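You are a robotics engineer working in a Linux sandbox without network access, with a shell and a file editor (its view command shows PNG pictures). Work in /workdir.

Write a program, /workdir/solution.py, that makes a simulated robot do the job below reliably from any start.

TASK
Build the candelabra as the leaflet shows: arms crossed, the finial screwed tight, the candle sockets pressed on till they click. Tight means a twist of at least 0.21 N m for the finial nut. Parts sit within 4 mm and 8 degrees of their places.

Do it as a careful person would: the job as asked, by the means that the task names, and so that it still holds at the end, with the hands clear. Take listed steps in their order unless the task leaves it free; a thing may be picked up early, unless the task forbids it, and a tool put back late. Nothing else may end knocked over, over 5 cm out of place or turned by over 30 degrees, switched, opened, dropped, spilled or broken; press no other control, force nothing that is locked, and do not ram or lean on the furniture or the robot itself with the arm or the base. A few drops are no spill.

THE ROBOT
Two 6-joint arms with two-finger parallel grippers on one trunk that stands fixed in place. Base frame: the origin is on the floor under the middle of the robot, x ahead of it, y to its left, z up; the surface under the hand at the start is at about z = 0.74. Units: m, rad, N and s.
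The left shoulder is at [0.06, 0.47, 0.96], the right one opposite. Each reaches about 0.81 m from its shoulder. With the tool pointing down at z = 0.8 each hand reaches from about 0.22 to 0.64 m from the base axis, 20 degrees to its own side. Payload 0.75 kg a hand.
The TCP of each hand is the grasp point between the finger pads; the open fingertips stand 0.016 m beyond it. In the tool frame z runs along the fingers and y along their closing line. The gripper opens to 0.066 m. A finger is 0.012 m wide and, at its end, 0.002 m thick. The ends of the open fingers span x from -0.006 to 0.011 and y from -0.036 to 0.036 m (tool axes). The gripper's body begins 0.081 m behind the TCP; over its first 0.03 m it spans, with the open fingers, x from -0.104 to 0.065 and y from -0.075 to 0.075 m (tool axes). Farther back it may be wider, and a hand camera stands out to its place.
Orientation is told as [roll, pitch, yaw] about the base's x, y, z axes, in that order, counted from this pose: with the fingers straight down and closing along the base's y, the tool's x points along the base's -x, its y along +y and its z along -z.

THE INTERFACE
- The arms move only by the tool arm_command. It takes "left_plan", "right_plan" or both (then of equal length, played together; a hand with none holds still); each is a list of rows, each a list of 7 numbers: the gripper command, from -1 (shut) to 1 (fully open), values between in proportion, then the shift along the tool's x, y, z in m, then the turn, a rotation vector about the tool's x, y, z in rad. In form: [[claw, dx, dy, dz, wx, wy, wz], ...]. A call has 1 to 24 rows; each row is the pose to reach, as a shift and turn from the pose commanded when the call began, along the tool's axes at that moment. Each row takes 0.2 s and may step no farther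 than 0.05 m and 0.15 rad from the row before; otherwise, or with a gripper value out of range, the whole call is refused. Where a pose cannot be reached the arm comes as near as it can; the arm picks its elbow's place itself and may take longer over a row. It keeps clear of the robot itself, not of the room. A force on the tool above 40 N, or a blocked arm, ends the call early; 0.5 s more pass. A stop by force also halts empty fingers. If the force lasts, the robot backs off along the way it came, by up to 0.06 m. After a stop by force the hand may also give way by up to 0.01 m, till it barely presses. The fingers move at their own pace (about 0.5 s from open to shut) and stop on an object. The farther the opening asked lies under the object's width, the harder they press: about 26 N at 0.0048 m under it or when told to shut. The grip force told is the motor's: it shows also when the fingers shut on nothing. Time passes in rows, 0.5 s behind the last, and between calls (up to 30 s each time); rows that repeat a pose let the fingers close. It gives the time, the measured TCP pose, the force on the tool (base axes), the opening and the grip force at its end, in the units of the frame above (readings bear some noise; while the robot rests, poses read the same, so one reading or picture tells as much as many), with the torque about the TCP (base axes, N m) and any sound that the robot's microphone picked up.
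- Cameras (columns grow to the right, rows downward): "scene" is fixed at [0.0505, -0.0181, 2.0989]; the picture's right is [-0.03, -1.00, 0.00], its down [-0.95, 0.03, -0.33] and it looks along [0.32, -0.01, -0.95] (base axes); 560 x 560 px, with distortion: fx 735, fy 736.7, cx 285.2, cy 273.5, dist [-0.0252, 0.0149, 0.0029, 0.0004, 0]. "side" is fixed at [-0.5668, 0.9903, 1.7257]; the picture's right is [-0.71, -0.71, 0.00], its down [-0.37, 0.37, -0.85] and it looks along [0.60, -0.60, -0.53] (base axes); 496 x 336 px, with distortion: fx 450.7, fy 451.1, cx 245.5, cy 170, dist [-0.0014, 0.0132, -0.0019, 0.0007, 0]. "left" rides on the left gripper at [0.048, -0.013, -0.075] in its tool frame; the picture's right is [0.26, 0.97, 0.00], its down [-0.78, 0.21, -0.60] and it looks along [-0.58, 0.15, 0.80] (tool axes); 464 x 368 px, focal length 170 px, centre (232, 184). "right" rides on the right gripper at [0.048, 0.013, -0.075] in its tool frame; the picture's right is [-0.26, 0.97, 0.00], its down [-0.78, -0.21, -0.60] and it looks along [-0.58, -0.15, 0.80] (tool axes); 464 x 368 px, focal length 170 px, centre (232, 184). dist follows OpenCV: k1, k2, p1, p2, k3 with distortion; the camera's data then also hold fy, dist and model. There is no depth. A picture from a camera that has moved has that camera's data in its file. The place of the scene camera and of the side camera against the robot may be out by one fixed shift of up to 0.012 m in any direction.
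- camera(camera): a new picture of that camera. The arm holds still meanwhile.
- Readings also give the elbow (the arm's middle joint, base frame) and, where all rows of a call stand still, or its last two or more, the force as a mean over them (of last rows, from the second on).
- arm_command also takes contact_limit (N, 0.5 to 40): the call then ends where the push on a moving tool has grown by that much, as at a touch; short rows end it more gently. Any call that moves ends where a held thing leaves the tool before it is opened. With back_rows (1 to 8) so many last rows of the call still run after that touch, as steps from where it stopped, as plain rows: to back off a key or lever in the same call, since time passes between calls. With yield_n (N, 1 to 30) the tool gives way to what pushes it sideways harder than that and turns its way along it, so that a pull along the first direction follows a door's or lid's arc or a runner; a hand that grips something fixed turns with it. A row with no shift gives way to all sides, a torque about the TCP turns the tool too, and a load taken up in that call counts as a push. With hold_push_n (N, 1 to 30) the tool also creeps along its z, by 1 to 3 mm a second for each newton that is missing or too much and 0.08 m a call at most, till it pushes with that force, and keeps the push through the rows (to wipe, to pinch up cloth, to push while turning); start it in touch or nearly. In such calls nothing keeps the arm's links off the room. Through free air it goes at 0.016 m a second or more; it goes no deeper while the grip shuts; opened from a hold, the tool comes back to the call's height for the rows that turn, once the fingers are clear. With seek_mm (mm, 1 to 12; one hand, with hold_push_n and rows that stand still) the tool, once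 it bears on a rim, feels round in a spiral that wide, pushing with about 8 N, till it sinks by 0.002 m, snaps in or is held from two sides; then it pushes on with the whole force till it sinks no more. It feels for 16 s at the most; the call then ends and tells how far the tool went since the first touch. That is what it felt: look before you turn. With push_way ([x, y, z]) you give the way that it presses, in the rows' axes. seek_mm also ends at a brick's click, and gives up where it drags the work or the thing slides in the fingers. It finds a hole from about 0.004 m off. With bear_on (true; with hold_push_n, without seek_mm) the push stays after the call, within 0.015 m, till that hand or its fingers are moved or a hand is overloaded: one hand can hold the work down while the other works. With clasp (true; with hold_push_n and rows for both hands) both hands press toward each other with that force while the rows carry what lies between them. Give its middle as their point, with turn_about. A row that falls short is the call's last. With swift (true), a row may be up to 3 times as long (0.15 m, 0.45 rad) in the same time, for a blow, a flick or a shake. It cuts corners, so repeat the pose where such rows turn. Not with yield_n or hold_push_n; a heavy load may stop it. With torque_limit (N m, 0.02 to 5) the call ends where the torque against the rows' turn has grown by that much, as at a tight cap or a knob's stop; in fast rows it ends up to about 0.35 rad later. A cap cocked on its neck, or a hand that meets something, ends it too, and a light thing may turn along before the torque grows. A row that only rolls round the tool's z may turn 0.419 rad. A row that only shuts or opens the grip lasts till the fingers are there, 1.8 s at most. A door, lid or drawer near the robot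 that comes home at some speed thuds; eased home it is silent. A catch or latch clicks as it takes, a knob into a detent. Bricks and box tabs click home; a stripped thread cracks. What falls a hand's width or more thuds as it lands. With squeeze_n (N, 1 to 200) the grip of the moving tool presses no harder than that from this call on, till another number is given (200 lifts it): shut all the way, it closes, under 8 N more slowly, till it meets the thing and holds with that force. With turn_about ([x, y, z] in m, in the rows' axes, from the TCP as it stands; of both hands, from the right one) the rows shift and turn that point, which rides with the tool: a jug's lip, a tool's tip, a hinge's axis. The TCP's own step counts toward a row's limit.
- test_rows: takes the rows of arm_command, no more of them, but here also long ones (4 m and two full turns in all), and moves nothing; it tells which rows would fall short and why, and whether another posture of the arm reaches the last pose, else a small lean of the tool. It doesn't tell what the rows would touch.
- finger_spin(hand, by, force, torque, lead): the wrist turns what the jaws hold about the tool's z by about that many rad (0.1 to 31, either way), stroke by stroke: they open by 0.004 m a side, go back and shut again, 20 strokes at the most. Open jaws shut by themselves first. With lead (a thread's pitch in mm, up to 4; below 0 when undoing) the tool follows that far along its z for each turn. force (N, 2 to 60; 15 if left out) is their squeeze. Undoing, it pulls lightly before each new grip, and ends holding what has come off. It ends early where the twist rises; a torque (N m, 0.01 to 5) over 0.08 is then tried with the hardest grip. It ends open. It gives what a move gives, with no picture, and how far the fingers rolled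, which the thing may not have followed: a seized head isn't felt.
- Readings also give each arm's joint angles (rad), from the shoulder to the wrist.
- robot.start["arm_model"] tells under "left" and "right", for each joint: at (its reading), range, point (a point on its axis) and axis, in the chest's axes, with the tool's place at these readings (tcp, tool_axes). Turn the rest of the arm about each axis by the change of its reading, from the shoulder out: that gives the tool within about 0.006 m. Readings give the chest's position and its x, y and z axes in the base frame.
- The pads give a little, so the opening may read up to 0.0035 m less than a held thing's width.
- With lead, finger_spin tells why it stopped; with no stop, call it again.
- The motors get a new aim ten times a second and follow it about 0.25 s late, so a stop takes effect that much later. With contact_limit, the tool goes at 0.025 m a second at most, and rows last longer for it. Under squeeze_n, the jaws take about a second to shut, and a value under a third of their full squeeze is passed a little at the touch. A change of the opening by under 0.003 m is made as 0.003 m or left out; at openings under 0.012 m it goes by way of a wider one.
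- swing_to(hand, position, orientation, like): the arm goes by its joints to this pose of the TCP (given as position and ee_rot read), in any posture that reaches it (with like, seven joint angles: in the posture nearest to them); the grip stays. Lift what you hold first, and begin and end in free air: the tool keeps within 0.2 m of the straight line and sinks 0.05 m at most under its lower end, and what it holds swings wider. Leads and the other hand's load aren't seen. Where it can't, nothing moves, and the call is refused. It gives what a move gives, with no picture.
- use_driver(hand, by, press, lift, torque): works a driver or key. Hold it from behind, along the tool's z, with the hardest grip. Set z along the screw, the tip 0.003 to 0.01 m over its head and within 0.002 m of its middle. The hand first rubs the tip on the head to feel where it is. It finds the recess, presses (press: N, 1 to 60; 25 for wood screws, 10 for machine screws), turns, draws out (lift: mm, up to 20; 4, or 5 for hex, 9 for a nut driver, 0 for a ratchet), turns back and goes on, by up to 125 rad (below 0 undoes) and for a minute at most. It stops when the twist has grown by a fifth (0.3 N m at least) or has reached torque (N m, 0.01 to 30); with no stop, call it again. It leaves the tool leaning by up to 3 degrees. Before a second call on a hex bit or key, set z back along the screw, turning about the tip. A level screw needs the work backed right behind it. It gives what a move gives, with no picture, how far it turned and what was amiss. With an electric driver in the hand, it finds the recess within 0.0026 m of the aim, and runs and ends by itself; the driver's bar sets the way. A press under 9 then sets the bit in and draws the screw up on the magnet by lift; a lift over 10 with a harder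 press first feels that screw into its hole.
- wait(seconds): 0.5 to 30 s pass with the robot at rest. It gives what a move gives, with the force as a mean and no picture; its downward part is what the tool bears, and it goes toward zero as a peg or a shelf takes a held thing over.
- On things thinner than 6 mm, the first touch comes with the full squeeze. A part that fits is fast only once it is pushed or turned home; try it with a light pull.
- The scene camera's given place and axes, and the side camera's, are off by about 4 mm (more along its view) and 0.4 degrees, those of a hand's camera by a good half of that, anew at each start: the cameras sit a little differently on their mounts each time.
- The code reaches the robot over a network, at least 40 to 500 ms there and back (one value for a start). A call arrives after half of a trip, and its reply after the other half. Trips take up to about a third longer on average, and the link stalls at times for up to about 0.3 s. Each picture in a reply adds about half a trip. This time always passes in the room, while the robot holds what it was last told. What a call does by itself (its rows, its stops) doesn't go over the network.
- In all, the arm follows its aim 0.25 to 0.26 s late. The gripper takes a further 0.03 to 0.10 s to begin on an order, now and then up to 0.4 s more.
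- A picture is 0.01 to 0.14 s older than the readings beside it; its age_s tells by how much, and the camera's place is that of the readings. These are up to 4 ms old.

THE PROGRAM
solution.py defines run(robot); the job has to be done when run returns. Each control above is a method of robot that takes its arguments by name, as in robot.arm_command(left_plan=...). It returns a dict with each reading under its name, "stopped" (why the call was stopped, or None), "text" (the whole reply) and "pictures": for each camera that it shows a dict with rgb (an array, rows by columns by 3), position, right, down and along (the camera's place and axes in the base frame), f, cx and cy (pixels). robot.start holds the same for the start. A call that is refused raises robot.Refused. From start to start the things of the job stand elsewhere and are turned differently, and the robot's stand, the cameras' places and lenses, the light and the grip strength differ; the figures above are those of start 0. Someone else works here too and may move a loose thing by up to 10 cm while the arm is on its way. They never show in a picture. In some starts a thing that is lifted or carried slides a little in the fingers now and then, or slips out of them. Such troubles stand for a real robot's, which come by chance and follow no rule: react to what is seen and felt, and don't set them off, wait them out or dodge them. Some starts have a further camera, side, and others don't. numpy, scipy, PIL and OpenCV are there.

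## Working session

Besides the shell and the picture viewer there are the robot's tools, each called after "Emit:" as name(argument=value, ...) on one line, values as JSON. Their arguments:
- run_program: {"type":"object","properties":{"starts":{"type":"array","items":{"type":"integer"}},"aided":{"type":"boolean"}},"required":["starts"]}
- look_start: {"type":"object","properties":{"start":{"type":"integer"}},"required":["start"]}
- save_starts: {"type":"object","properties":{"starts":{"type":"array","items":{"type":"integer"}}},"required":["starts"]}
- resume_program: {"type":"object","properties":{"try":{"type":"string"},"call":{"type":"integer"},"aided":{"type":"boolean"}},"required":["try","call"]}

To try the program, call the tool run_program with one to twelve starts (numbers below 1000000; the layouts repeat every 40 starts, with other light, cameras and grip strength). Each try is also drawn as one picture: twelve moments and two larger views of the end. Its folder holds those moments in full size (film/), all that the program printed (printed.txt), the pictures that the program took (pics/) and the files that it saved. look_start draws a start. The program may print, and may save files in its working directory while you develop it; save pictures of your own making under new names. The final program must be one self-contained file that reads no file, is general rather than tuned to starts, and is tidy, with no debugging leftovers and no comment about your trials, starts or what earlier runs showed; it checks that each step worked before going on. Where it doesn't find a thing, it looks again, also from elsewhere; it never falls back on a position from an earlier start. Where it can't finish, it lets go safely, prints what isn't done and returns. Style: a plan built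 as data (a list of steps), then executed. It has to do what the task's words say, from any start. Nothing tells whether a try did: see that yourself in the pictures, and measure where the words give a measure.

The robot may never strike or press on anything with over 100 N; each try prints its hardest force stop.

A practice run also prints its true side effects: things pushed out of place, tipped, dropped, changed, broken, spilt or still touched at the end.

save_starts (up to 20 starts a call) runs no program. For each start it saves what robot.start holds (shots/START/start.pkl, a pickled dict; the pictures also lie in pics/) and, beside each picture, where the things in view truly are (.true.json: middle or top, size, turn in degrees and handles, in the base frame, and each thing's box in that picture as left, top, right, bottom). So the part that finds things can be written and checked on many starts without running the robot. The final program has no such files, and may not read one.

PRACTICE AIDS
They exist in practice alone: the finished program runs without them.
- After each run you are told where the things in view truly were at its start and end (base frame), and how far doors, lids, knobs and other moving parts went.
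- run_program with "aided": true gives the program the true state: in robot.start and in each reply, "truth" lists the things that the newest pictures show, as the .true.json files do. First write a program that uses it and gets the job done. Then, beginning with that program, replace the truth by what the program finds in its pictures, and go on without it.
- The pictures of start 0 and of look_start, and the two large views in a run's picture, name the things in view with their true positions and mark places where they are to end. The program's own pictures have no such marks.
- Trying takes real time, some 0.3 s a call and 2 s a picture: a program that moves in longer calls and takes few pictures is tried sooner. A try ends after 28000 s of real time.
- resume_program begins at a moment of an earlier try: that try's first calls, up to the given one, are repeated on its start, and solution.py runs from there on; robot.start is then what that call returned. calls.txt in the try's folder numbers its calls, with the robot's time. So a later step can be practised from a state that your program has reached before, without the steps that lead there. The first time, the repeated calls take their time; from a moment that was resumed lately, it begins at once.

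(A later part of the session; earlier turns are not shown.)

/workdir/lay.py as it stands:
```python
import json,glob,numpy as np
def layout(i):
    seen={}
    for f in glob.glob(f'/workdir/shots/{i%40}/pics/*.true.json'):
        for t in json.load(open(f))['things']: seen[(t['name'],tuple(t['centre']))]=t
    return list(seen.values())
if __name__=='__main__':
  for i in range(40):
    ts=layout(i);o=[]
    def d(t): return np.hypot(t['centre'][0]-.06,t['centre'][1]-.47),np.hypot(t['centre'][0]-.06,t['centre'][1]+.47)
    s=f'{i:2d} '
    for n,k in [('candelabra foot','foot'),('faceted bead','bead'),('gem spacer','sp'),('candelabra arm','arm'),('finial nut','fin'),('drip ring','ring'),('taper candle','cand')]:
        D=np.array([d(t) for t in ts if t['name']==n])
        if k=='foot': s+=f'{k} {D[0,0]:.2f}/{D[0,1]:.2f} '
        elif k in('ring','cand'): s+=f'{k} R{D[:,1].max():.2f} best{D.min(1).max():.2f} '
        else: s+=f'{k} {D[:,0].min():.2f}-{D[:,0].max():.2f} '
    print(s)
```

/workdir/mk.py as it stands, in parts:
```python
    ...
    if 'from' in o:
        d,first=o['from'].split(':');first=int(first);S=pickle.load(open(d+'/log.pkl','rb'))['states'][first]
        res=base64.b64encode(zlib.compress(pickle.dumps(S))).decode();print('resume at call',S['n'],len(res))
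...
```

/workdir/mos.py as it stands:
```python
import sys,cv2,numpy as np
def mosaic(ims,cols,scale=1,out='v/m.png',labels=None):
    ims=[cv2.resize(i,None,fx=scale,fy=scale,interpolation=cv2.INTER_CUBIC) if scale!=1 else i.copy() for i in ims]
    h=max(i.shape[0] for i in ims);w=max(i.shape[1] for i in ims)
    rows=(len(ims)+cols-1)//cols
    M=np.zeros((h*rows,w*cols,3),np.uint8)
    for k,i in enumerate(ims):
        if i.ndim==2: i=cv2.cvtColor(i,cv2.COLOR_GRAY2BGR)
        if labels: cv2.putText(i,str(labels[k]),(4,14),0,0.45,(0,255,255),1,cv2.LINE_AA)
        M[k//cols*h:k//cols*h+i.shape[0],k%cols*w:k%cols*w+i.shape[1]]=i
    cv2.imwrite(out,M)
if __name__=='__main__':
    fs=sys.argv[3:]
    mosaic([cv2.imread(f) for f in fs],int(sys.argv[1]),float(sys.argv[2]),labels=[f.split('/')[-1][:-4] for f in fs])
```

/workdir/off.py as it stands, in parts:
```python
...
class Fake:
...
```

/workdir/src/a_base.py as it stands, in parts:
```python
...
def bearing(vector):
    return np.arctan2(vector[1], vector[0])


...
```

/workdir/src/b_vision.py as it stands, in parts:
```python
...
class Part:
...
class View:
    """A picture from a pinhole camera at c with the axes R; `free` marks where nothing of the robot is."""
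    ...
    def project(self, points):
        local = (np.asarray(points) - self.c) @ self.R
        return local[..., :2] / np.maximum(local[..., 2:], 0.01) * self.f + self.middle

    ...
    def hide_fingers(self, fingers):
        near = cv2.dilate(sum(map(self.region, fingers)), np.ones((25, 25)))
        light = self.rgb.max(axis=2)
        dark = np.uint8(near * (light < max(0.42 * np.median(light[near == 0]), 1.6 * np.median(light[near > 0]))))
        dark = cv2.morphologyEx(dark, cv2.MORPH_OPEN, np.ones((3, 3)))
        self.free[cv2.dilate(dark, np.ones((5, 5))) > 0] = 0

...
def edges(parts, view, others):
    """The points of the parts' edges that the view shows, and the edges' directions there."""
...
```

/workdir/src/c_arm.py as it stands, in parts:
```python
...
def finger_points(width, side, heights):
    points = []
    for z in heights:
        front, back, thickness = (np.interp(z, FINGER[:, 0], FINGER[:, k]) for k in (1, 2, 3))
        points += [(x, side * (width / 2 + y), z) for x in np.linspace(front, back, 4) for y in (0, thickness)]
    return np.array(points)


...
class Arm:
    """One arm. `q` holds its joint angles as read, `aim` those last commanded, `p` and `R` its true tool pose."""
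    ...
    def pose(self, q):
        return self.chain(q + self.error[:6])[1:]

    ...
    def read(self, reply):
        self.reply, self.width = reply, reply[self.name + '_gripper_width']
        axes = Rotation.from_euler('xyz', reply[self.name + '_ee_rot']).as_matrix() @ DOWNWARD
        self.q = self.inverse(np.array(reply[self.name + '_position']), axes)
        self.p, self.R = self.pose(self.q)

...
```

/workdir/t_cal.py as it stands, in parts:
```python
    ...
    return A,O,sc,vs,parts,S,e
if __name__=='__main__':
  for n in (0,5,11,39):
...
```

Emit:
run_program(starts=[0], aided=true)

```text
start 0: the program ran to its end; ended at 187 s after 110 calls; force stops 0; side effects: none; picture: runs/029_start0/film.png
truly, at the start (base frame, m): candelabra foot middle [0.476, -0.028, 0.824], turned 102.0 degrees; faceted bead middle [0.638, 0.089, 0.754], turned 77.0 degrees; gem spacer middle [0.512, 0.29, 0.746], turned 156.0 degrees; faceted bead middle [0.577, 0.242, 0.754], turned 170.0 degrees; candelabra arm middle [0.465, 0.136, 0.763], turned 2.0 degrees; faceted bead middle [0.325, 0.05, 0.754], turned 138.0 degrees; candelabra arm middle [0.401, 0.219, 0.763], turned 10.0 degrees; drip ring middle [0.337, -0.157, 0.747], turned -95.0 degrees; taper candle middle [0.538, -0.201, 0.8], turned -102.0 degrees; drip ring middle [0.609, -0.083, 0.747], turned -5.0 degrees; taper candle middle [0.527, -0.252, 0.8], turned -102.0 degrees; drip ring middle [0.317, -0.032, 0.747], turned 162.0 degrees; taper candle middle [0.516, -0.303, 0.8], turned -102.0 degrees; drip ring middle [0.61, 0.0, 0.747], turned 157.0 degrees; taper candle middle [0.505, -0.353, 0.8], turned -102.0 degrees; finial nut middle [0.331, 0.359, 0.755], turned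 -145.0 degrees
truly, at the end (base frame, m): candelabra foot middle [0.31, -0.005, 0.824], turned 97.0 degrees; faceted bead middle [0.638, 0.089, 0.754], turned 77.0 degrees; gem spacer middle [0.512, 0.29, 0.746], turned 156.0 degrees; faceted bead middle [0.577, 0.242, 0.754], turned 170.0 degrees; candelabra arm middle [0.465, 0.136, 0.763], turned 2.0 degrees; faceted bead middle [0.341, 0.284, 0.754], turned -122.0 degrees; candelabra arm middle [0.401, 0.219, 0.763], turned 10.0 degrees; drip ring middle [0.337, -0.157, 0.747], turned -95.0 degrees; taper candle middle [0.538, -0.201, 0.8], turned -102.0 degrees; drip ring middle [0.609, -0.083, 0.747], turned -5.0 degrees; taper candle middle [0.527, -0.252, 0.8], turned -102.0 degrees; drip ring middle [0.434, -0.167, 0.747], turned -15.0 degrees; taper candle middle [0.516, -0.303, 0.8], turned -102.0 degrees; drip ring middle [0.61, 0.0, 0.747], turned 157.0 degrees; taper candle middle [0.505, -0.353, 0.8], turned -102.0 degrees; finial nut middle [0.331, 0.359, 0.755], turned -145.0 degrees
[0 0s] == step 0 find the parts real 0
[51 88s] == step 1 bring the foot within reach of both hands real 43
[51 88s]   pick ring [ 0.3192 -0.0357] right cost 0.00 lean 0.00 -> [ 0.435 -0.17   0.74 ]
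[54 104s]    fit 0 confirm ring sup 0.91 d [-0.5  0.9  0. ] [0. 0. 0.]
[59 110s]    fit 1 gauge ring sup 0.90 d [-0.4  1.4  1. ] [-0.8 -0.  -0. ]
[59 110s]   held [-0.2 -0.3 17.8] w 0.0497 gf 26.0
[62 117s]    fit 2 gauge ring sup 0.86 d [ 0.1 -0.4  0.6] [-0.3 -0.  -0. ]
[70 125s]    fit 3 confirm ring sup 1.00 d [-0.4 -0.4  0. ] [0. 0. 0.]
[70 125s]   pick purple bead [0.3276 0.0463] left cost 0.06 lean 0.15 -> [0.345 0.28  0.74 ]
[76 142s]    fit 4 confirm purple bead sup 0.70 d [-0.7  0.9  0. ] [0. 0. 0.]
[87 153s]    fit 5 gauge purple bead sup 0.91 d [ 0.6 -0.9 -0.2] [ 0.7  0.4 -0. ]
[87 153s]   held [-0.5  0.1 18.2] w 0.0368 gf 25.6
[89 158s]    fit 6 gauge purple bead sup 0.98 d [ 0.2 -0.1 -0.4] [-0.4  0.5 -0. ]
[95 164s]    fit 7 confirm purple bead sup 0.56 d [-0.2 -0.1  0. ] [0. 0. 0.]
[97 167s]    fit 8 confirm foot sup 0.68 d [ 2.4 -0.7  0. ] [0. 0. 0.]
[110 187s]    fit 9 confirm foot sup 0.62 d [3.2 0.2 0. ] [0. 0. 0.]
[110 187s] FAILED Failed('the foot did not come to its station')
Traceback (most recent call last):
  File "solution.py", line 1468, in run
    try: _run(ROBOT)
         ~~~~^^^^^^^
  File "solution.py", line 1373, in run
    action(bench, *arguments)
    ~~~~~~^^^^^^^^^^^^^^^^^^^
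  File "solution.py", line 1460, in step
    try: return action(bench, *a)
                ~~~~~~^^^^^^^^^^^
  File "solution.py", line 1256, in slide_foot
    raise Failed('the foot did not come to its station')
<run_path>.Failed: the foot did not come to its station

[110 187s] end real 76
```

```bash
cd /workdir; cat > show.py <<'E'
# show.py RUN calls a b | fits i j k ... | views i j k
exec(open('/workdir/off.py').read())
def load(run):
    d=glob.glob(f'/workdir/runs/{run}*')[0] if '/' not in run else run
    return pickle.load(open(d+'/log.pkl','rb'))
ARMS={n:Arm(Fake(0),n) for n in('left','right')}
def mkview(D,i):
    v=D['views'][i]
    if v['h']=='scene':
        return None
    w=View(dict(f=v['f'],cx=232.,cy=184.,position=v['c'],right=v['R'][:,0],down=v['R'][:,1],along=v['R'][:,2],rgb=v['rgb']))
    a=ARMS[v['h']];a.error=v['error'];p,R=a.pose(v['q']);w.p,w.tR=p,R;w.eye=a;w.q=v['q']
    w.hide_fingers([p+finger_points(v['width'],side,(0.016,-0.06))@R.T for side in(-1,1)]);return w
def fitpic(D,i,size=110,scale=3,which='after',dots=True):
    f=D['fits'][i];v=mkview(D,f['view']);parts=[Part(*p) for p in f[which]];others=[Part(*p) for p in f['others']]
    pts=edges(parts,v,others)[0];u=v.project(pts) if len(pts) else v.project(parts[0].p)[None]
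    im=cv2.resize(np.uint8(255*np.clip(D['views'][f['view']]['rgb'][...,::-1]/255,0,1)**.7),None,fx=scale,fy=scale,interpolation=cv2.INTER_CUBIC)
    if dots:
      for a in u: cv2.circle(im,tuple(np.int32(((a+.5)*scale-.5)*8)),5,(0,0,255),-1,cv2.LINE_AA,3)
    c=(u.min(0)+u.max(0))/2;lo=np.clip(c-size/2,0,[464-size,368-size]).astype(int)*scale
    return im[lo[1]:lo[1]+size*scale,lo[0]:lo[0]+size*scale]
if __name__=='__main__':
    D=load(sys.argv[1]);a=sys.argv[3:]
    if sys.argv[2]=='calls':
        err={v['h']:v['error'] for v in D['views']}
        for c in D['calls']:
            if int(a[0])<=c['n']<=int(a[1]):
                A=ARMS[c['h']];A.error=err.get(c['h'],A.error);p,R=A.pose(c['q'])
                print(c['n'],c['h'][0],c['by'][:6],p,'hd %.1f'%np.degrees(bearing(R[:,1])-np.pi/2),'lag',((c['q']-c['aim'])*1e3).round().astype(int),'F',c['F'],'M',c['M'],'w',c['w'],c['gf'])
    if sys.argv[2].startswith('fits'):
        size=int(sys.argv[2][4:] or 110);sc=max(1,390//size)
        mosaic([fitpic(D,int(i),size,sc) for i in a],min(len(a),1600//(size*sc)),labels=a)
    if sys.argv[2]=='views':
        mosaic([np.uint8(255*(D['views'][int(i)]['rgb'][...,::-1]/255)**.8) for i in a],3,labels=a)
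E
python show.py 029 calls 96 110
```

```text
96 l follow [0.3667 0.0258 0.9345] hd -28.0 lag [  5   7   9 -17   5  14] F [-1.2, 3.3, 0.3] M [0.01, 0.05, 0.05] w 0.0508 0.0
98 l follow [ 0.4416 -0.0132  0.8485] hd -27.9 lag [ -4   1  19 -10   5  10] F [-2.6, 2.8, 0.3] M [0.07, -0.03, 0.05] w 0.0508 0.0
99 l follow [ 0.4769 -0.0318  0.8065] hd -27.7 lag [ -5   5  22  11  -3 -13] F [-2.7, 4.7, 1.0] M [-0.07, -0.01, -0.07] w 0.0508 0.1
100 l grip [ 0.4762 -0.0323  0.8063] hd -27.9 lag [-6  6 18 -3  0  1] F [-2.4, 3.4, 0.9] M [0.01, -0.09, 0.04] w 0.011 26.3
101 l follow [0.3511 0.0132 0.8061] hd -24.9 lag [ 52  39 -12  -7   1   7] F [10.7, -6.4, -5.6] M [-0.08, 0.04, -0.01] w 0.0108 26.5
102 l drag [0.3408 0.0128 0.8062] hd -25.5 lag [71 38 -3  0  9 -8] F [10.3, 0.2, -3.4] M [-0.04, 0.05, 0.03] w 0.011 26.1
103 l drag [0.3293 0.0069 0.8064] hd -27.0 lag [ 71  35   3 -11  15   0] F [9.0, 3.2, -3.3] M [-0.12, -0.16, 0.03] w 0.011 25.9
104 l drag [ 0.308  -0.0057  0.8064] hd -29.9 lag [ 31  33  10 -12  14   0] F [3.7, 3.2, -6.0] M [0.12, 0.0, 0.15] w 0.0108 25.9
105 l drag [ 0.3081 -0.0059  0.8064] hd -30.0 lag [  2  30  15 -19  11   6] F [-4.0, 7.5, 0.4] M [0.05, -0.07, 0.1] w 0.0108 25.6
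106 l drag [ 0.3096 -0.007   0.8064] hd -30.4 lag [-21  28  21 -19  -6  11] F [-5.3, 4.1, -5.0] M [0.0, -0.04, 0.04] w 0.0108 25.9
107 l slide_ [ 0.3097 -0.0068  0.8065] hd -30.4 lag [  1  16   9 -12   0  14] F [-1.1, 3.4, 0.6] M [-0.01, -0.09, -0.01] w 0.0108 25.8
108 l grip [ 0.3098 -0.0069  0.8065] hd -30.4 lag [  1  16   9 -12   0  14] F [-0.3, 0.9, 0.3] M [-0.02, 0.0, -0.06] w 0.0398 0.0
109 l follow [0.1991 0.051  0.9329] hd -27.8 lag [ 3 26  0  3 -4 -3] F [0.7, -2.9, -1.0] M [-0.05, 0.01, -0.06] w 0.0398 0.0
```

```bash
cd /workdir; python show.py 029 fits130 0 1 4 5 7 8 9 3
```

```text
(no output)
```

View /workdir/v/m.png

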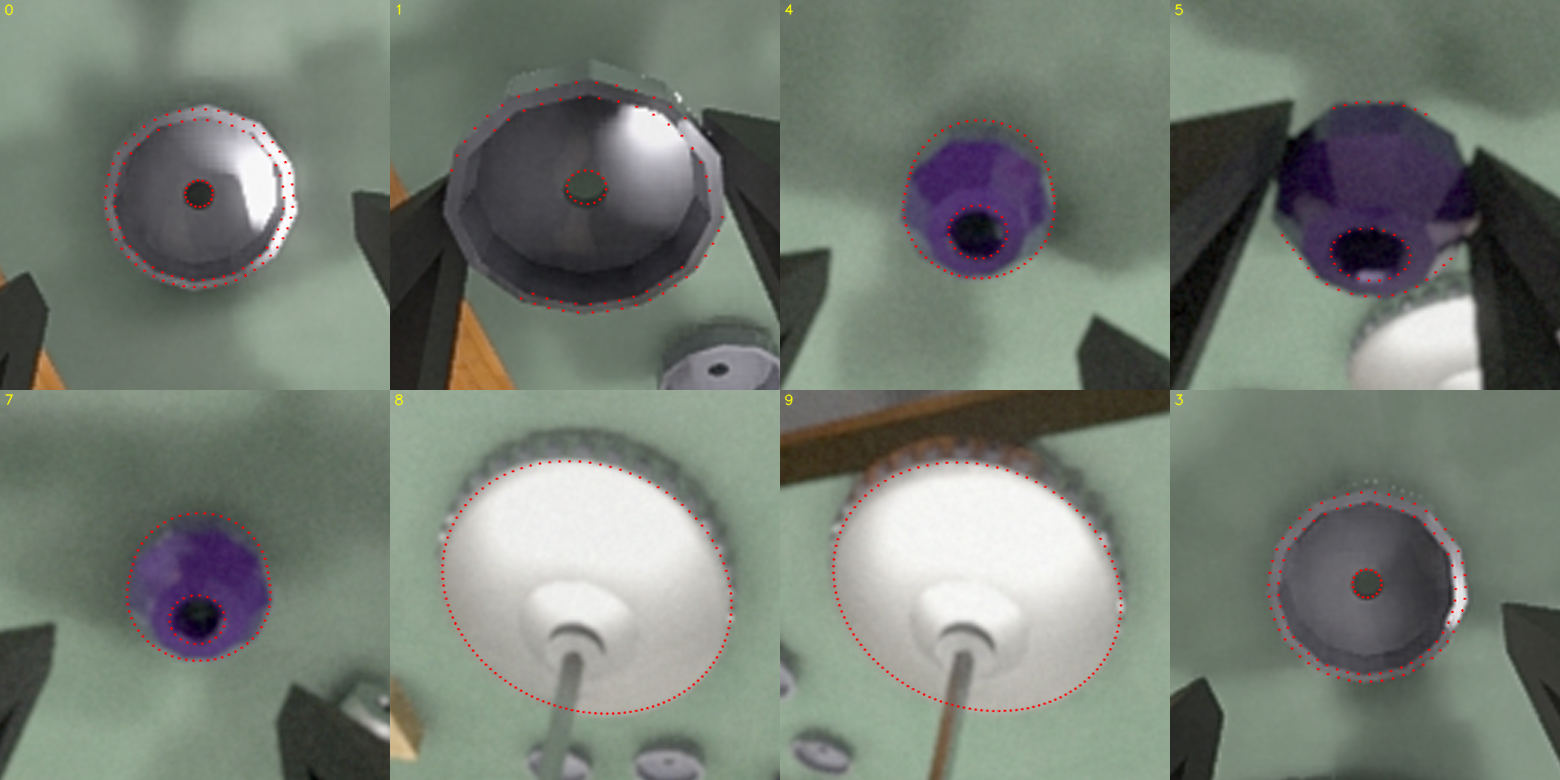

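```bash
cd /workdir; ls; wc -l src/*.py dev/*.py; cat src/a_base.py src/b_vision.py
```

```text
an1.py
an2.py
dev
exp1.py
fitk.py
kin.py
lay.py
mk.py
mos.py
off.py
pics
rect.py
runs
sfm.py
shots
show.py
solution.py
src
start0
stats.py
t.py
t_cal.py
t_det.py
t_plan.py
truecam.py
v
    69 src/a_base.py
   365 src/b_vision.py
   297 src/c_arm.py
   295 src/d_bench.py
   141 src/e_hands.py
   188 src/f_job.py
    18 src/g_run.py
    62 dev/aid.py
   107 dev/core0.py
    11 dev/e10.py
    20 dev/e11.py
     7 dev/e12.py
    16 dev/e13.py
    18 dev/e14.py
    14 dev/e15.py
    20 dev/e16.py
    29 dev/e17.py
    14 dev/e18.py
    19 dev/e19.py
    22 dev/e2.py
    15 dev/e20.py
    24 dev/e3.py
    34 dev/e4.py
    14 dev/e5.py
     9 dev/e6.py
    20 dev/e7.py
    19 dev/e8.py
    24 dev/e9.py
     8 dev/park.py
    94 dev/wrap.py
  1993 total
"""Build the candelabra of the leaflet with two arms.

The parts are found in the scene camera's picture and then serve as landmarks to calibrate both arms and
their cameras. The job itself is the list PLAN, which is worked off step by step; every step is checked.
"""
import collections
import functools
import itertools

import cv2
import numpy as np
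from scipy.optimize import least_squares, linear_sum_assignment
from scipy.spatial.transform import Rotation

TABLE = 0.74
UP = np.array([0.0, 0.0, 1.0])
DOWNWARD = np.diag([-1.0, 1.0, -1.0])


class Failed(Exception):
    """A step did not work; it may be tried again."""


# ---------------------------------------------------------------- geometry

def turn(vector):
    return cv2.Rodrigues(np.asarray(vector, float))[0]


def turn_of(matrix):
    return Rotation.from_matrix(matrix).as_rotvec()


def rz(angle):
    c, s = np.cos(angle), np.sin(angle)
    return np.array([[c, -s, 0], [s, c, 0], [0, 0, 1]])


def ry(angle):
    c, s = np.cos(angle), np.sin(angle)
    return np.array([[c, 0, s], [0, 1, 0], [-s, 0, c]])


def wrap(angle, period=2 * np.pi):
    return (angle + period / 2) % period - period / 2


def level(angle):
    """The horizontal unit vector at this angle."""
    return np.array([np.cos(angle), np.sin(angle), 0.0])


def bearing(vector):
    return np.arctan2(vector[1], vector[0])


def apart(a, b):
    """The horizontal distance between two points."""
    return np.hypot(a[0] - b[0], a[1] - b[1])


def attitude(heading, lean=0.0):
    """Tool axes: fingers down, then leaned forward along the heading; they close across it."""
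    return rz(heading) @ ry(-lean) @ DOWNWARD


def ramp(value, low, high):
    return np.clip((value - low) / (high - low), 0, 1)


# ---------------------------------------------------------------- the parts

def annulus(inner, outer, *centres):
    return lambda u, v: np.any([abs(np.hypot(u - c, v) - (inner + outer) / 2) <= (outer - inner) / 2
                                for c in centres or (0,)], axis=0)


def strips(u0, u1, v0, v1):
    return lambda u, v: (abs(u) >= u0) & (abs(u) <= u1) & (abs(v) >= v0) & (abs(v) <= v1)


def rectangle(u, v, z):
    corners = [(u, v, z), (-u, v, z), (-u, -v, z), (u, -v, z)]
    return list(zip(corners, corners[1:] + corners[:1]))


def solid(*circles, sides=28, x=0.0):
    """The corners of the convex solid that these circles (radius, height) span."""
    angles = (np.arange(sides) + 0.5) * 2 * np.pi / sides
    return np.vstack([np.c_[x + r * np.cos(angles), r * np.sin(angles), z + 0 * angles] for r, z in circles])


PIN, FLANGE, PIN_TOP = 0.095, 0.031, 0.047
COLLAR, SQUARE_TOP, ROD_TOP = 0.034, 0.154, 0.169
CANDLE_HOLES = (-0.078, -0.026, 0.026, 0.078)
MAT, GREY, PURPLE, PINK, WARM, BRIGHT, DIM = range(7)

# Each kind of part, upright with its origin under its middle:
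#   rims   circles (radius, height, offset along x) and
#   lines  straight edges that show from above,
#   hulls  convex solids whose outlines show,
#   zones  what a map from above shows at a height round it (tone, height, region),
#   body   upright cylinders (offset along x, radius, height) that enclose it,
#   grip   its width between the fingers, the height at which they hold it and how far beyond the TCP that is,
#   leans  how far the hand may lean for that, if not as it likes,
#   period the turn after which it looks the same, if it is not round.
BEAD = dict(hulls=[solid((0.0117, 0.028), (0.0185, 0.019), (0.0185, 0.009))], rims=[(0.0068, 0.028, 0)],
            body=[(0, 0.019, 0.028)], grip=(0.037, 0.014, 0.005))
KINDS = {
    'foot': dict(rims=[(0.07, 0.011, 0)], grip=(0.009, 0.064, 0.005), leans=(0.75, 0.85, 0.95),
                 body=[(0, 0.07, 0.014), (0, 0.045, 0.024), (0, 0.014, COLLAR), (0, 0.005, ROD_TOP)],
                 zones=[(GREY, 0.012, annulus(0, 0.064)), (BRIGHT, 0.012, annulus(0.02, 0.06)),
                        (MAT, 0.008, annulus(0.076, 0.083))]),
    'rack': dict(lines=rectangle(0.105, 0.0275, 0.025), period=np.pi,
                 body=[(x, 0.032, 0.027) for x in np.linspace(-0.085, 0.085, 7)],
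                 zones=[(WARM, 0.025, strips(0, 0.1, 0, 0.022)), (MAT, 0.02, strips(0, 0.1, 0.035, 0.042)),
                        (MAT, 0.02, strips(0.112, 0.12, 0, 0.025))]),
    'arm': dict(rims=[(0.0145, 0.014, 0), (0.011, FLANGE, -PIN), (0.011, FLANGE, PIN)],
                hulls=[solid((0.0035, FLANGE + 0.003), (0.0035, PIN_TOP), sides=12, x=x) for x in (-PIN, PIN)],
                lines=[((0.016 * s, y, 0.011), (0.062 * s, y, 0.011)) for s in (-1, 1) for y in (-0.006, 0.006)],
                period=np.pi, grip=(0.029, 0.009, 0.009), leans=(0, 0.15, 0.3, 0.45),
                body=[(0, 0.0145, 0.014)] + [(x * s, r, h) for s in (-1, 1) for x, r, h in (
                    (0.022, 0.007, 0.012), (0.034, 0.007, 0.012), (0.046, 0.007, 0.012), (0.058, 0.007, 0.012),
                    (0.07, 0.007, 0.016), (0.08, 0.007, 0.024), (PIN, 0.011, FLANGE), (PIN, 0.004, PIN_TOP))],
                zones=[(GREY, 0.011, strips(0, 0.066, 0, 0.004)), (MAT, 0.011, strips(0.022, 0.07, 0.011, 0.016)),
                       (GREY, 0.014, annulus(0.007, 0.012)), (GREY, FLANGE, annulus(0, 0.009, -PIN, PIN))]),
    'pin': dict(rims=[(0.011, 0, 0)], hulls=[solid((0.0035, 0.003), (0.0035, PIN_TOP - FLANGE), sides=12)],
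                body=[(0, 0.0035, PIN_TOP - FLANGE)]),
    'purple bead': dict(BEAD, zones=[(PURPLE, 0.018, annulus(0.011, 0.016)), (MAT, 0.016, annulus(0.024, 0.028))]),
    'pink bead': dict(BEAD, zones=[(PINK, 0.018, annulus(0.011, 0.016)), (MAT, 0.016, annulus(0.024, 0.028))]),
    'finial': dict(hulls=[solid((0.011, 0), (0.011, 0.0135), (0.0144, 0.02), (0.0144, 0.029), (0.0015, 0.044))],
                   body=[(0, 0.015, 0.044)], grip=(0.028, 0.0245, 0.005), leans=(0,),
                   zones=[(PINK, 0.026, annulus(0, 0.011)), (MAT, 0.024, annulus(0.02, 0.024))]),
    'spacer': dict(rims=[(0.0152, 0.013, 0), (0.006, 0.013, 0)], body=[(0, 0.016, 0.013)], grip=(0.03, 0.009, 0.009),
                   zones=[(GREY, 0.013, annulus(0.008, 0.013)), (BRIGHT, 0.013, annulus(0.008, 0.012)),
                          (DIM, 0.013, annulus(0, 0.003)), (MAT, 0.012, annulus(0.021, 0.025))]),
    'ring': dict(rims=[(0.0255, 0.014, 0), (0.023, 0.014, 0), (0.004, 0.004, 0)], body=[(0, 0.026, 0.014)],
                 grip=(0.051, 0.009, 0.009),
                 zones=[(GREY, 0.008, annulus(0.008, 0.017)), (GREY, 0.012, annulus(0.018, 0.023)),
                        (MAT, 0.012, annulus(0.032, 0.037))]),
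    'socket': dict(rims=[(0.0135, 0.035, 0), (0.0105, 0.035, 0)], body=[(0, 0.0135, 0.035)], grip=(0.027, 0.026, 0.006),
                   zones=[(GREY, 0.035, annulus(0.009, 0.012)), (GREY, 0.03, annulus(0, 0.006)),
                          (MAT, 0.035, annulus(0.018, 0.022))]),
    'candle': dict(hulls=[solid((0.01, 0), (0.01, 0.089))], rims=[(0.01, 0.089, 0)], body=[(0, 0.01, 0.109)],
                   grip=(0.02, 0.066, 0.006)),
}
LYING_FINIAL = [(PINK, 0.018, annulus(0, 0.01, -0.004)), (GREY, 0.02, annulus(0, 0.006, 0.015)),
                (MAT, 0.015, strips(0, 0.02, 0.02, 0.024))]


class Part:
    def __init__(self, kind, position, axes=None):
        self.kind, self.shape = kind, KINDS[kind]
        self.p = np.array(position, float)
        self.R = np.eye(3) if axes is None else axes

    @property
    def yaw(self):
        return bearing(self.R[:, 0])

    @property
    def upright(self):
        return self.R[2, 2] > 0.9

    def at(self, x=0.0, z=0.0):
        return self.p + self.R @ [x, 0, z]

    def moved(self, position, axes=None):
        return Part(self.kind, position, self.R if axes is None else axes)

    def outline(self, view):
        """Points on the edges that the part shows in this view, and the edges' directions there."""
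        points, along = [], []
        for radius, z, x in self.shape.get('rims', ()):
            angles = np.linspace(0, 2 * np.pi, int(12 + 1500 * radius), endpoint=False)
            c, s = np.cos(angles), np.sin(angles)
            points.append(np.c_[x + radius * c, radius * s, z + 0 * c])
            along.append(np.c_[-s, c, 0 * c])
        lines = list(self.shape.get('lines', ()))
        for cloud in self.shape.get('hulls', ()):
            pixels = np.float32(view.project(self.p + cloud @ self.R.T))
            corners = cloud[cv2.convexHull(pixels, returnPoints=False)[:, 0]]
            lines += zip(corners, np.roll(corners, 1, axis=0))
        for a, b in lines:
            step = np.subtract(b, a)
            count = int(np.linalg.norm(step) / 0.004) + 1
            points.append(a + np.outer((np.arange(count) + 0.5) / count, step))
            along.append(np.tile(step / np.linalg.norm(step), (count, 1)))
        return self.p + np.vstack(points) @ self.R.T, np.vstack(along) @ self.R.T


# ---------------------------------------------------------------- pictures

class View:
    """A picture from a pinhole camera at c with the axes R; `free` marks where nothing of the robot is."""

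    def __init__(self, picture):
        self.f, self.middle = picture['f'], np.array([picture['cx'], picture['cy']]) - 0.5
        self.c = np.array(picture['position'], float)
        self.R = Rotation.from_matrix(np.array([picture[k] for k in ('right', 'down', 'along')]).T).as_matrix()
        rgb = np.float32(picture['rgb'])
        self.free = np.ones(rgb.shape[:2], np.float32)
        if 'dist' in picture:
            def lens(fy):
                return np.array([[self.f, 0, self.middle[0]], [0, fy, self.middle[1]], [0, 0, 1]])
            rgb, self.free = (cv2.undistort(image, lens(picture['fy']), np.array(picture['dist'], float), None, lens(self.f))
                              for image in (rgb, self.free))
        self.rgb = cv2.GaussianBlur(rgb, (0, 0), 0.6)

    def project(self, points):
        local = (np.asarray(points) - self.c) @ self.R
        return local[..., :2] / np.maximum(local[..., 2:], 0.01) * self.f + self.middle

    def on_plane(self, pixel, z):
        ray = self.R @ np.r_[(np.asarray(pixel) - self.middle) / self.f, 1]
        return self.c + ray * (z - self.c[2]) / ray[2]

    @staticmethod
    def sample(image, pixels):
        return cv2.remap(image, np.float32(pixels[..., 0]), np.float32(pixels[..., 1]), cv2.INTER_LINEAR)

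    def region(self, points):
        """The pixels within the outline of these points."""
        outline = cv2.convexHull(np.int32(np.clip(self.project(points), -4000, 4000)))
        return cv2.fillConvexPoly(np.zeros(self.free.shape, np.uint8), outline, 1)

    def hide_fingers(self, fingers):
        near = cv2.dilate(sum(map(self.region, fingers)), np.ones((25, 25)))
        light = self.rgb.max(axis=2)
        dark = np.uint8(near * (light < max(0.42 * np.median(light[near == 0]), 1.6 * np.median(light[near > 0]))))
        dark = cv2.morphologyEx(dark, cv2.MORPH_OPEN, np.ones((3, 3)))
        self.free[cv2.dilate(dark, np.ones((5, 5))) > 0] = 0

    def tones(self):
        """Green, blue and brightness of each pixel, as logarithms against those of the mat."""
        red, green, blue = np.moveaxis(np.log(self.rgb + 10), 2, 0)
        tones = np.dstack([green - (red + blue) / 2, blue - red, (red + green + blue) / 3])
        mat = tones[(tones[..., 0] > 0.1) & (abs(tones[..., 1]) < 0.25)]
        return tones - np.float32(np.median(mat, axis=0) if len(mat) else (0.16, 0, 4.8))

    def colours(self):
        """How much each pixel looks like MAT, GREY, PURPLE, PINK, WARM, BRIGHT and DIM."""
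        green, blue, light = np.moveaxis(self.tones(), 2, 0)
        solid = ramp(np.hypot(green, blue / 2), 0.055, 0.115)
        gem = ramp(-green, 0.26, 0.36)
        warm = ramp(-blue, 0.18, 0.3) * (1 - gem)
        pink = gem * ramp(-blue, -0.1, 0.1)
        return np.float32(np.dstack([1 - solid, solid * (1 - gem) * (1 - warm), gem - pink, pink, warm,
                                     ramp(light, -0.3, 0.2), ramp(-light, -0.55, -0.1)]))


class Map:
    """What several views show on level planes over a rectangle of the table."""
    CELL = 0.002

    def __init__(self, views, low, high):
        self.x, self.y = (np.arange(low[k], high[k], self.CELL) for k in (0, 1))
        self.views = [(view, view.colours()) for view in views]
        self.layers = {}

    def layer(self, height):
        if height not in self.layers:
            points = np.stack(np.broadcast_arrays(self.x[:, None], self.y[None, :], TABLE + height), axis=-1)
            total, weights = 0, 1e-6
            for view, colours in self.views:
                pixels, distance = view.project(points), np.linalg.norm(points - view.c, axis=-1)
                steep = ramp((view.c[2] - TABLE - height) / distance, 0.5, 0.9)
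                weight = np.float32(view.sample(view.free, pixels) * steep ** 2 * (view.f / distance / 500) ** 2)[..., None]
                total = total + weight * np.dstack([view.sample(colours[..., k:k + 4], pixels) for k in (0, 4)])
                weights = weights + weight
            self.layers[height] = total / np.maximum(weights, 0.02)
        return self.layers[height]

    def score(self, zones, period=None):
        """For each cell: how well a part with these zones fits there (0 to 1), and its best yaw."""
        grid = np.arange(-64, 65) * self.CELL
        best, yaws = np.zeros((2, len(self.x), len(self.y)), np.float32)
        for yaw in np.arange(0, period, 0.07) if period else [0.0]:
            u, v, _ = np.moveaxis(np.stack(np.broadcast_arrays(grid[:, None], grid[None, :], 0), axis=-1) @ rz(yaw), 2, 0)
            score = 1
            for tone, height, region in zones:
                kernel = np.float32(region(u, v))
                trim = 64 - np.abs(np.argwhere(kernel) - 64).max()
                kernel = kernel[trim:129 - trim, trim:129 - trim]
                score = score * cv2.filter2D(np.ascontiguousarray(self.layer(height)[..., tone]), -1,
                                             kernel / kernel.sum(), borderType=cv2.BORDER_CONSTANT)
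            yaws[score > best] = yaw
            best = np.maximum(best, score)
        return cv2.GaussianBlur(best, (0, 0), 0.8), yaws

    def point(self, cell):
        return np.array([self.x[cell[0]], self.y[cell[1]], TABLE])

    def covered(self, part, margin):
        return np.any([np.hypot(self.x[:, None] - x, self.y[None, :] - y) < radius + margin
                       for x, y, radius, _, _ in cylinders(part)], axis=0)


def cylinders(*parts):
    """Upright cylinders (x, y, radius, bottom, top) that enclose the parts."""
    found = []
    for part in parts:
        for x, radius, height in part.shape['body']:
            if part.upright:
                found.append((*part.at(x)[:2], radius, part.p[2], part.p[2] + height))
            else:
                found += [(*p[:2], radius, p[2] - radius, p[2] + radius)
                          for p in (part.at(x, z) for z in np.linspace(0.008, height - 0.008, 5))]
    return np.array(found).reshape(-1, 5)


def unhidden(points, eye, parts):
    """Which of the points are seen from the eye past these parts."""
    x, y, radius, bottom, top = cylinders(*parts).T[:, :, None]
    ray = eye - points
    first, last = (np.clip((z - points[:, 2]) / np.maximum(ray[:, 2], 1e-4), 0, 1) for z in (bottom, top))
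    x, y = x - points[:, 0], y - points[:, 1]
    nearest = np.clip((x * ray[:, 0] + y * ray[:, 1]) / (ray[:, 0] ** 2 + ray[:, 1] ** 2), first, last)
    inside = np.hypot(x - nearest * ray[:, 0], y - nearest * ray[:, 1]) < radius + 0.001
    return ~np.any(inside & (last > first + 0.005), axis=0)


def edges(parts, view, others):
    """The points of the parts' edges that the view shows, and the edges' directions there."""
    found = []
    for part in parts:
        points, along = part.outline(view)
        seen = view.sample(view.free, view.project(points)[None])[0] > 0.99
        seen &= unhidden(points, view.c, [other for other in (*parts, *others) if other is not part])
        found.append((points[seen], along[seen]))
    return [np.vstack(column) for column in zip(*found)]


def fit(parts, views, freedom, reach=4.0, others=()):
    """Move the parts as one along `freedom` (rows of a shift and a turn, each as large as it may be off) until their
    edges lie on those of the pictures, within `reach` pixels. Gives the share of the edges that this confirms."""
    freedom, moved, support = np.array(freedom, float), 0, 0.0
    for span in (reach, 2.0, 2.0, 1.5):
        offsets, pivot = np.arange(-span - 1, span + 1.01, 0.5), parts[0].p
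        slopes, strengths, blurs = [], [], []
        for view in views:
            points, along = edges(parts, view, others)
            if len(points) < 8:
                continue
            pixels = view.project(points)
            tangent = view.project(points + 1e-4 * along) - pixels
            tangent /= np.linalg.norm(tangent, axis=1, keepdims=True) + 1e-12
            normal = tangent[:, ::-1] * [1, -1]
            across = pixels[:, None] + offsets[None, :, None] * normal[:, None]
            profile = sum(view.sample(view.rgb, across + k * tangent[:, None]) for k in (-1, 0, 1)) / 3
            light = profile.mean(axis=(1, 2))[:, None] + 25
            strengths.append(np.linalg.norm(profile[:, 2:] - profile[:, :-2], axis=2) / light)
            shifted = [view.project(points + 0.01 * (f[:3] + np.cross(f[3:], points - pivot))) for f in freedom]
            slopes.append(((np.array(shifted) - pixels) * normal).sum(axis=2).T / 0.01)
            blurs.append(np.hypot(0.5, 0.0003 * view.f / np.linalg.norm(points - view.c, axis=1)))
        if not slopes:
            return 0.0
        slope, strength, blur, offsets = np.vstack(slopes), np.vstack(strengths), np.hstack(blurs), offsets[1:-1]
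        rows = np.arange(len(slope))
        if span > 2:
            count = (41, 41, 17, 9, 5, 5)[len(freedom) - 1]
            guesses = np.array(list(itertools.product(np.linspace(-1.5, 1.5, count), repeat=len(freedom))))
            cells = np.rint((guesses @ slope.T - offsets[0]) / 0.5).astype(int) + 1
            merit = np.pad(strength / (strength + 0.15), ((0, 0), (1, 1)))[rows, np.clip(cells, 0, len(offsets) + 1)]
            step = guesses[np.argmax(merit.mean(axis=1) - 0.004 * (guesses ** 2).sum(axis=1))]
        else:
            inner = strength[:, 1:-1]
            peaks = inner * ((inner >= strength[:, :-2]) & (inner > strength[:, 2:]))
            k = np.argmax(peaks * np.exp(-(offsets[1:-1] / span) ** 2), axis=1) + 1
            before, peak, after = strength[rows, k - 1], peaks[rows, k - 1], strength[rows, k + 1]
            error = offsets[k] + 0.25 * (after - before) / np.maximum(2 * peak - before - after, 1e-6) * (peak > 0)
            trust, step = ramp(peak, 0.02, 0.12), np.zeros(len(freedom))
            for _ in range(4):
                weight = trust / (1 + ((error - slope @ step) / blur) ** 2) / 2
                step = np.linalg.solve(slope.T * weight @ slope + np.eye(len(freedom)),
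                                       slope.T * weight @ error - moved)
            support = np.mean(ramp(peak, 0.02, 0.06) * (abs(error - slope @ step) < 1.6 * blur))
        moved = moved + step
        shift, twist = (step @ freedom)[:3], turn((step @ freedom)[3:])
        for part in parts:
            part.p, part.R = pivot + shift + twist @ (part.p - pivot), twist @ part.R
    return support


def sliding(part, shift):
    """The freedom of a part that rests on the table."""
    freedom = [(shift, 0, 0, 0, 0, 0), (0, shift, 0, 0, 0, 0)]
    if 'period' in part.shape or not part.upright:
        freedom.append((0, 0, 0, 0, 0, shift * (12 if part.upright else 60)))
    return freedom


def candidates(chart, kind, taken, count):
    """The best places for a part of this kind, as (score, part), away from the parts `taken`."""
    shape, found = KINDS[kind], []
    poses = [(shape['zones'], shape.get('period'), False)] + [(LYING_FINIAL, 2 * np.pi, True)] * (kind == 'finial')
    for zones, period, lying in poses:
        score, yaws = chart.score(zones, period)
        for part in taken:
            score[chart.covered(part, 0.008)] = 0
        for _ in range(count):
            cell = np.unravel_index(np.argmax(score), score.shape)
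            part = Part(kind, chart.point(cell), rz(yaws[cell]))
            if lying:
                part.p, part.R = part.at(0.022, 0.0145), part.R @ ry(-np.pi / 2)
            found.append((float(score[cell]), part))
            score[chart.covered(part, 0.008)] = 0
    return sorted(found, key=lambda entry: -entry[0])


def detect(views, kinds, taken=(), low=(0.14, -0.66), high=(0.8, 0.62)):
    """Find one part for each entry of `kinds`, as far as the views show them."""
    chart, found, small = Map(views, low, high), [], []
    for kind in KINDS:
        count = kinds.count(kind)
        for score, part in candidates(chart, kind, [*taken, *found], count + 2) if count else ():
            if score > 0.2:
                part.score = score * fit([part], views, sliding(part, 0.002), 3.0)
                small.append(part)
        if kind in ('foot', 'rack', 'arm'):
            found += sorted(small, key=lambda part: -part.score)[:count]
            small = []
    spots = []
    for part in small:
        spot = next((s for s in spots if apart(s[0].at(0, 0.02), part.at(0, 0.02)) < 0.02), None)
        spots.append([part]) if spot is None else spot.append(part)
    wanted = [kind for kind in kinds if kind not in ('foot', 'rack', 'arm')]
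    choice = [[max((p for p in spot if p.kind == kind), key=lambda p: p.score, default=None) for spot in spots]
              for kind in wanted]
    if spots and wanted:
        merit = [[part.score if part else 0 for part in row] for row in choice]
        found += [choice[i][j] for i, j in zip(*linear_sum_assignment(merit, maximize=True)) if choice[i][j]]
    return [part for part in found if part.score > 0.1]
```

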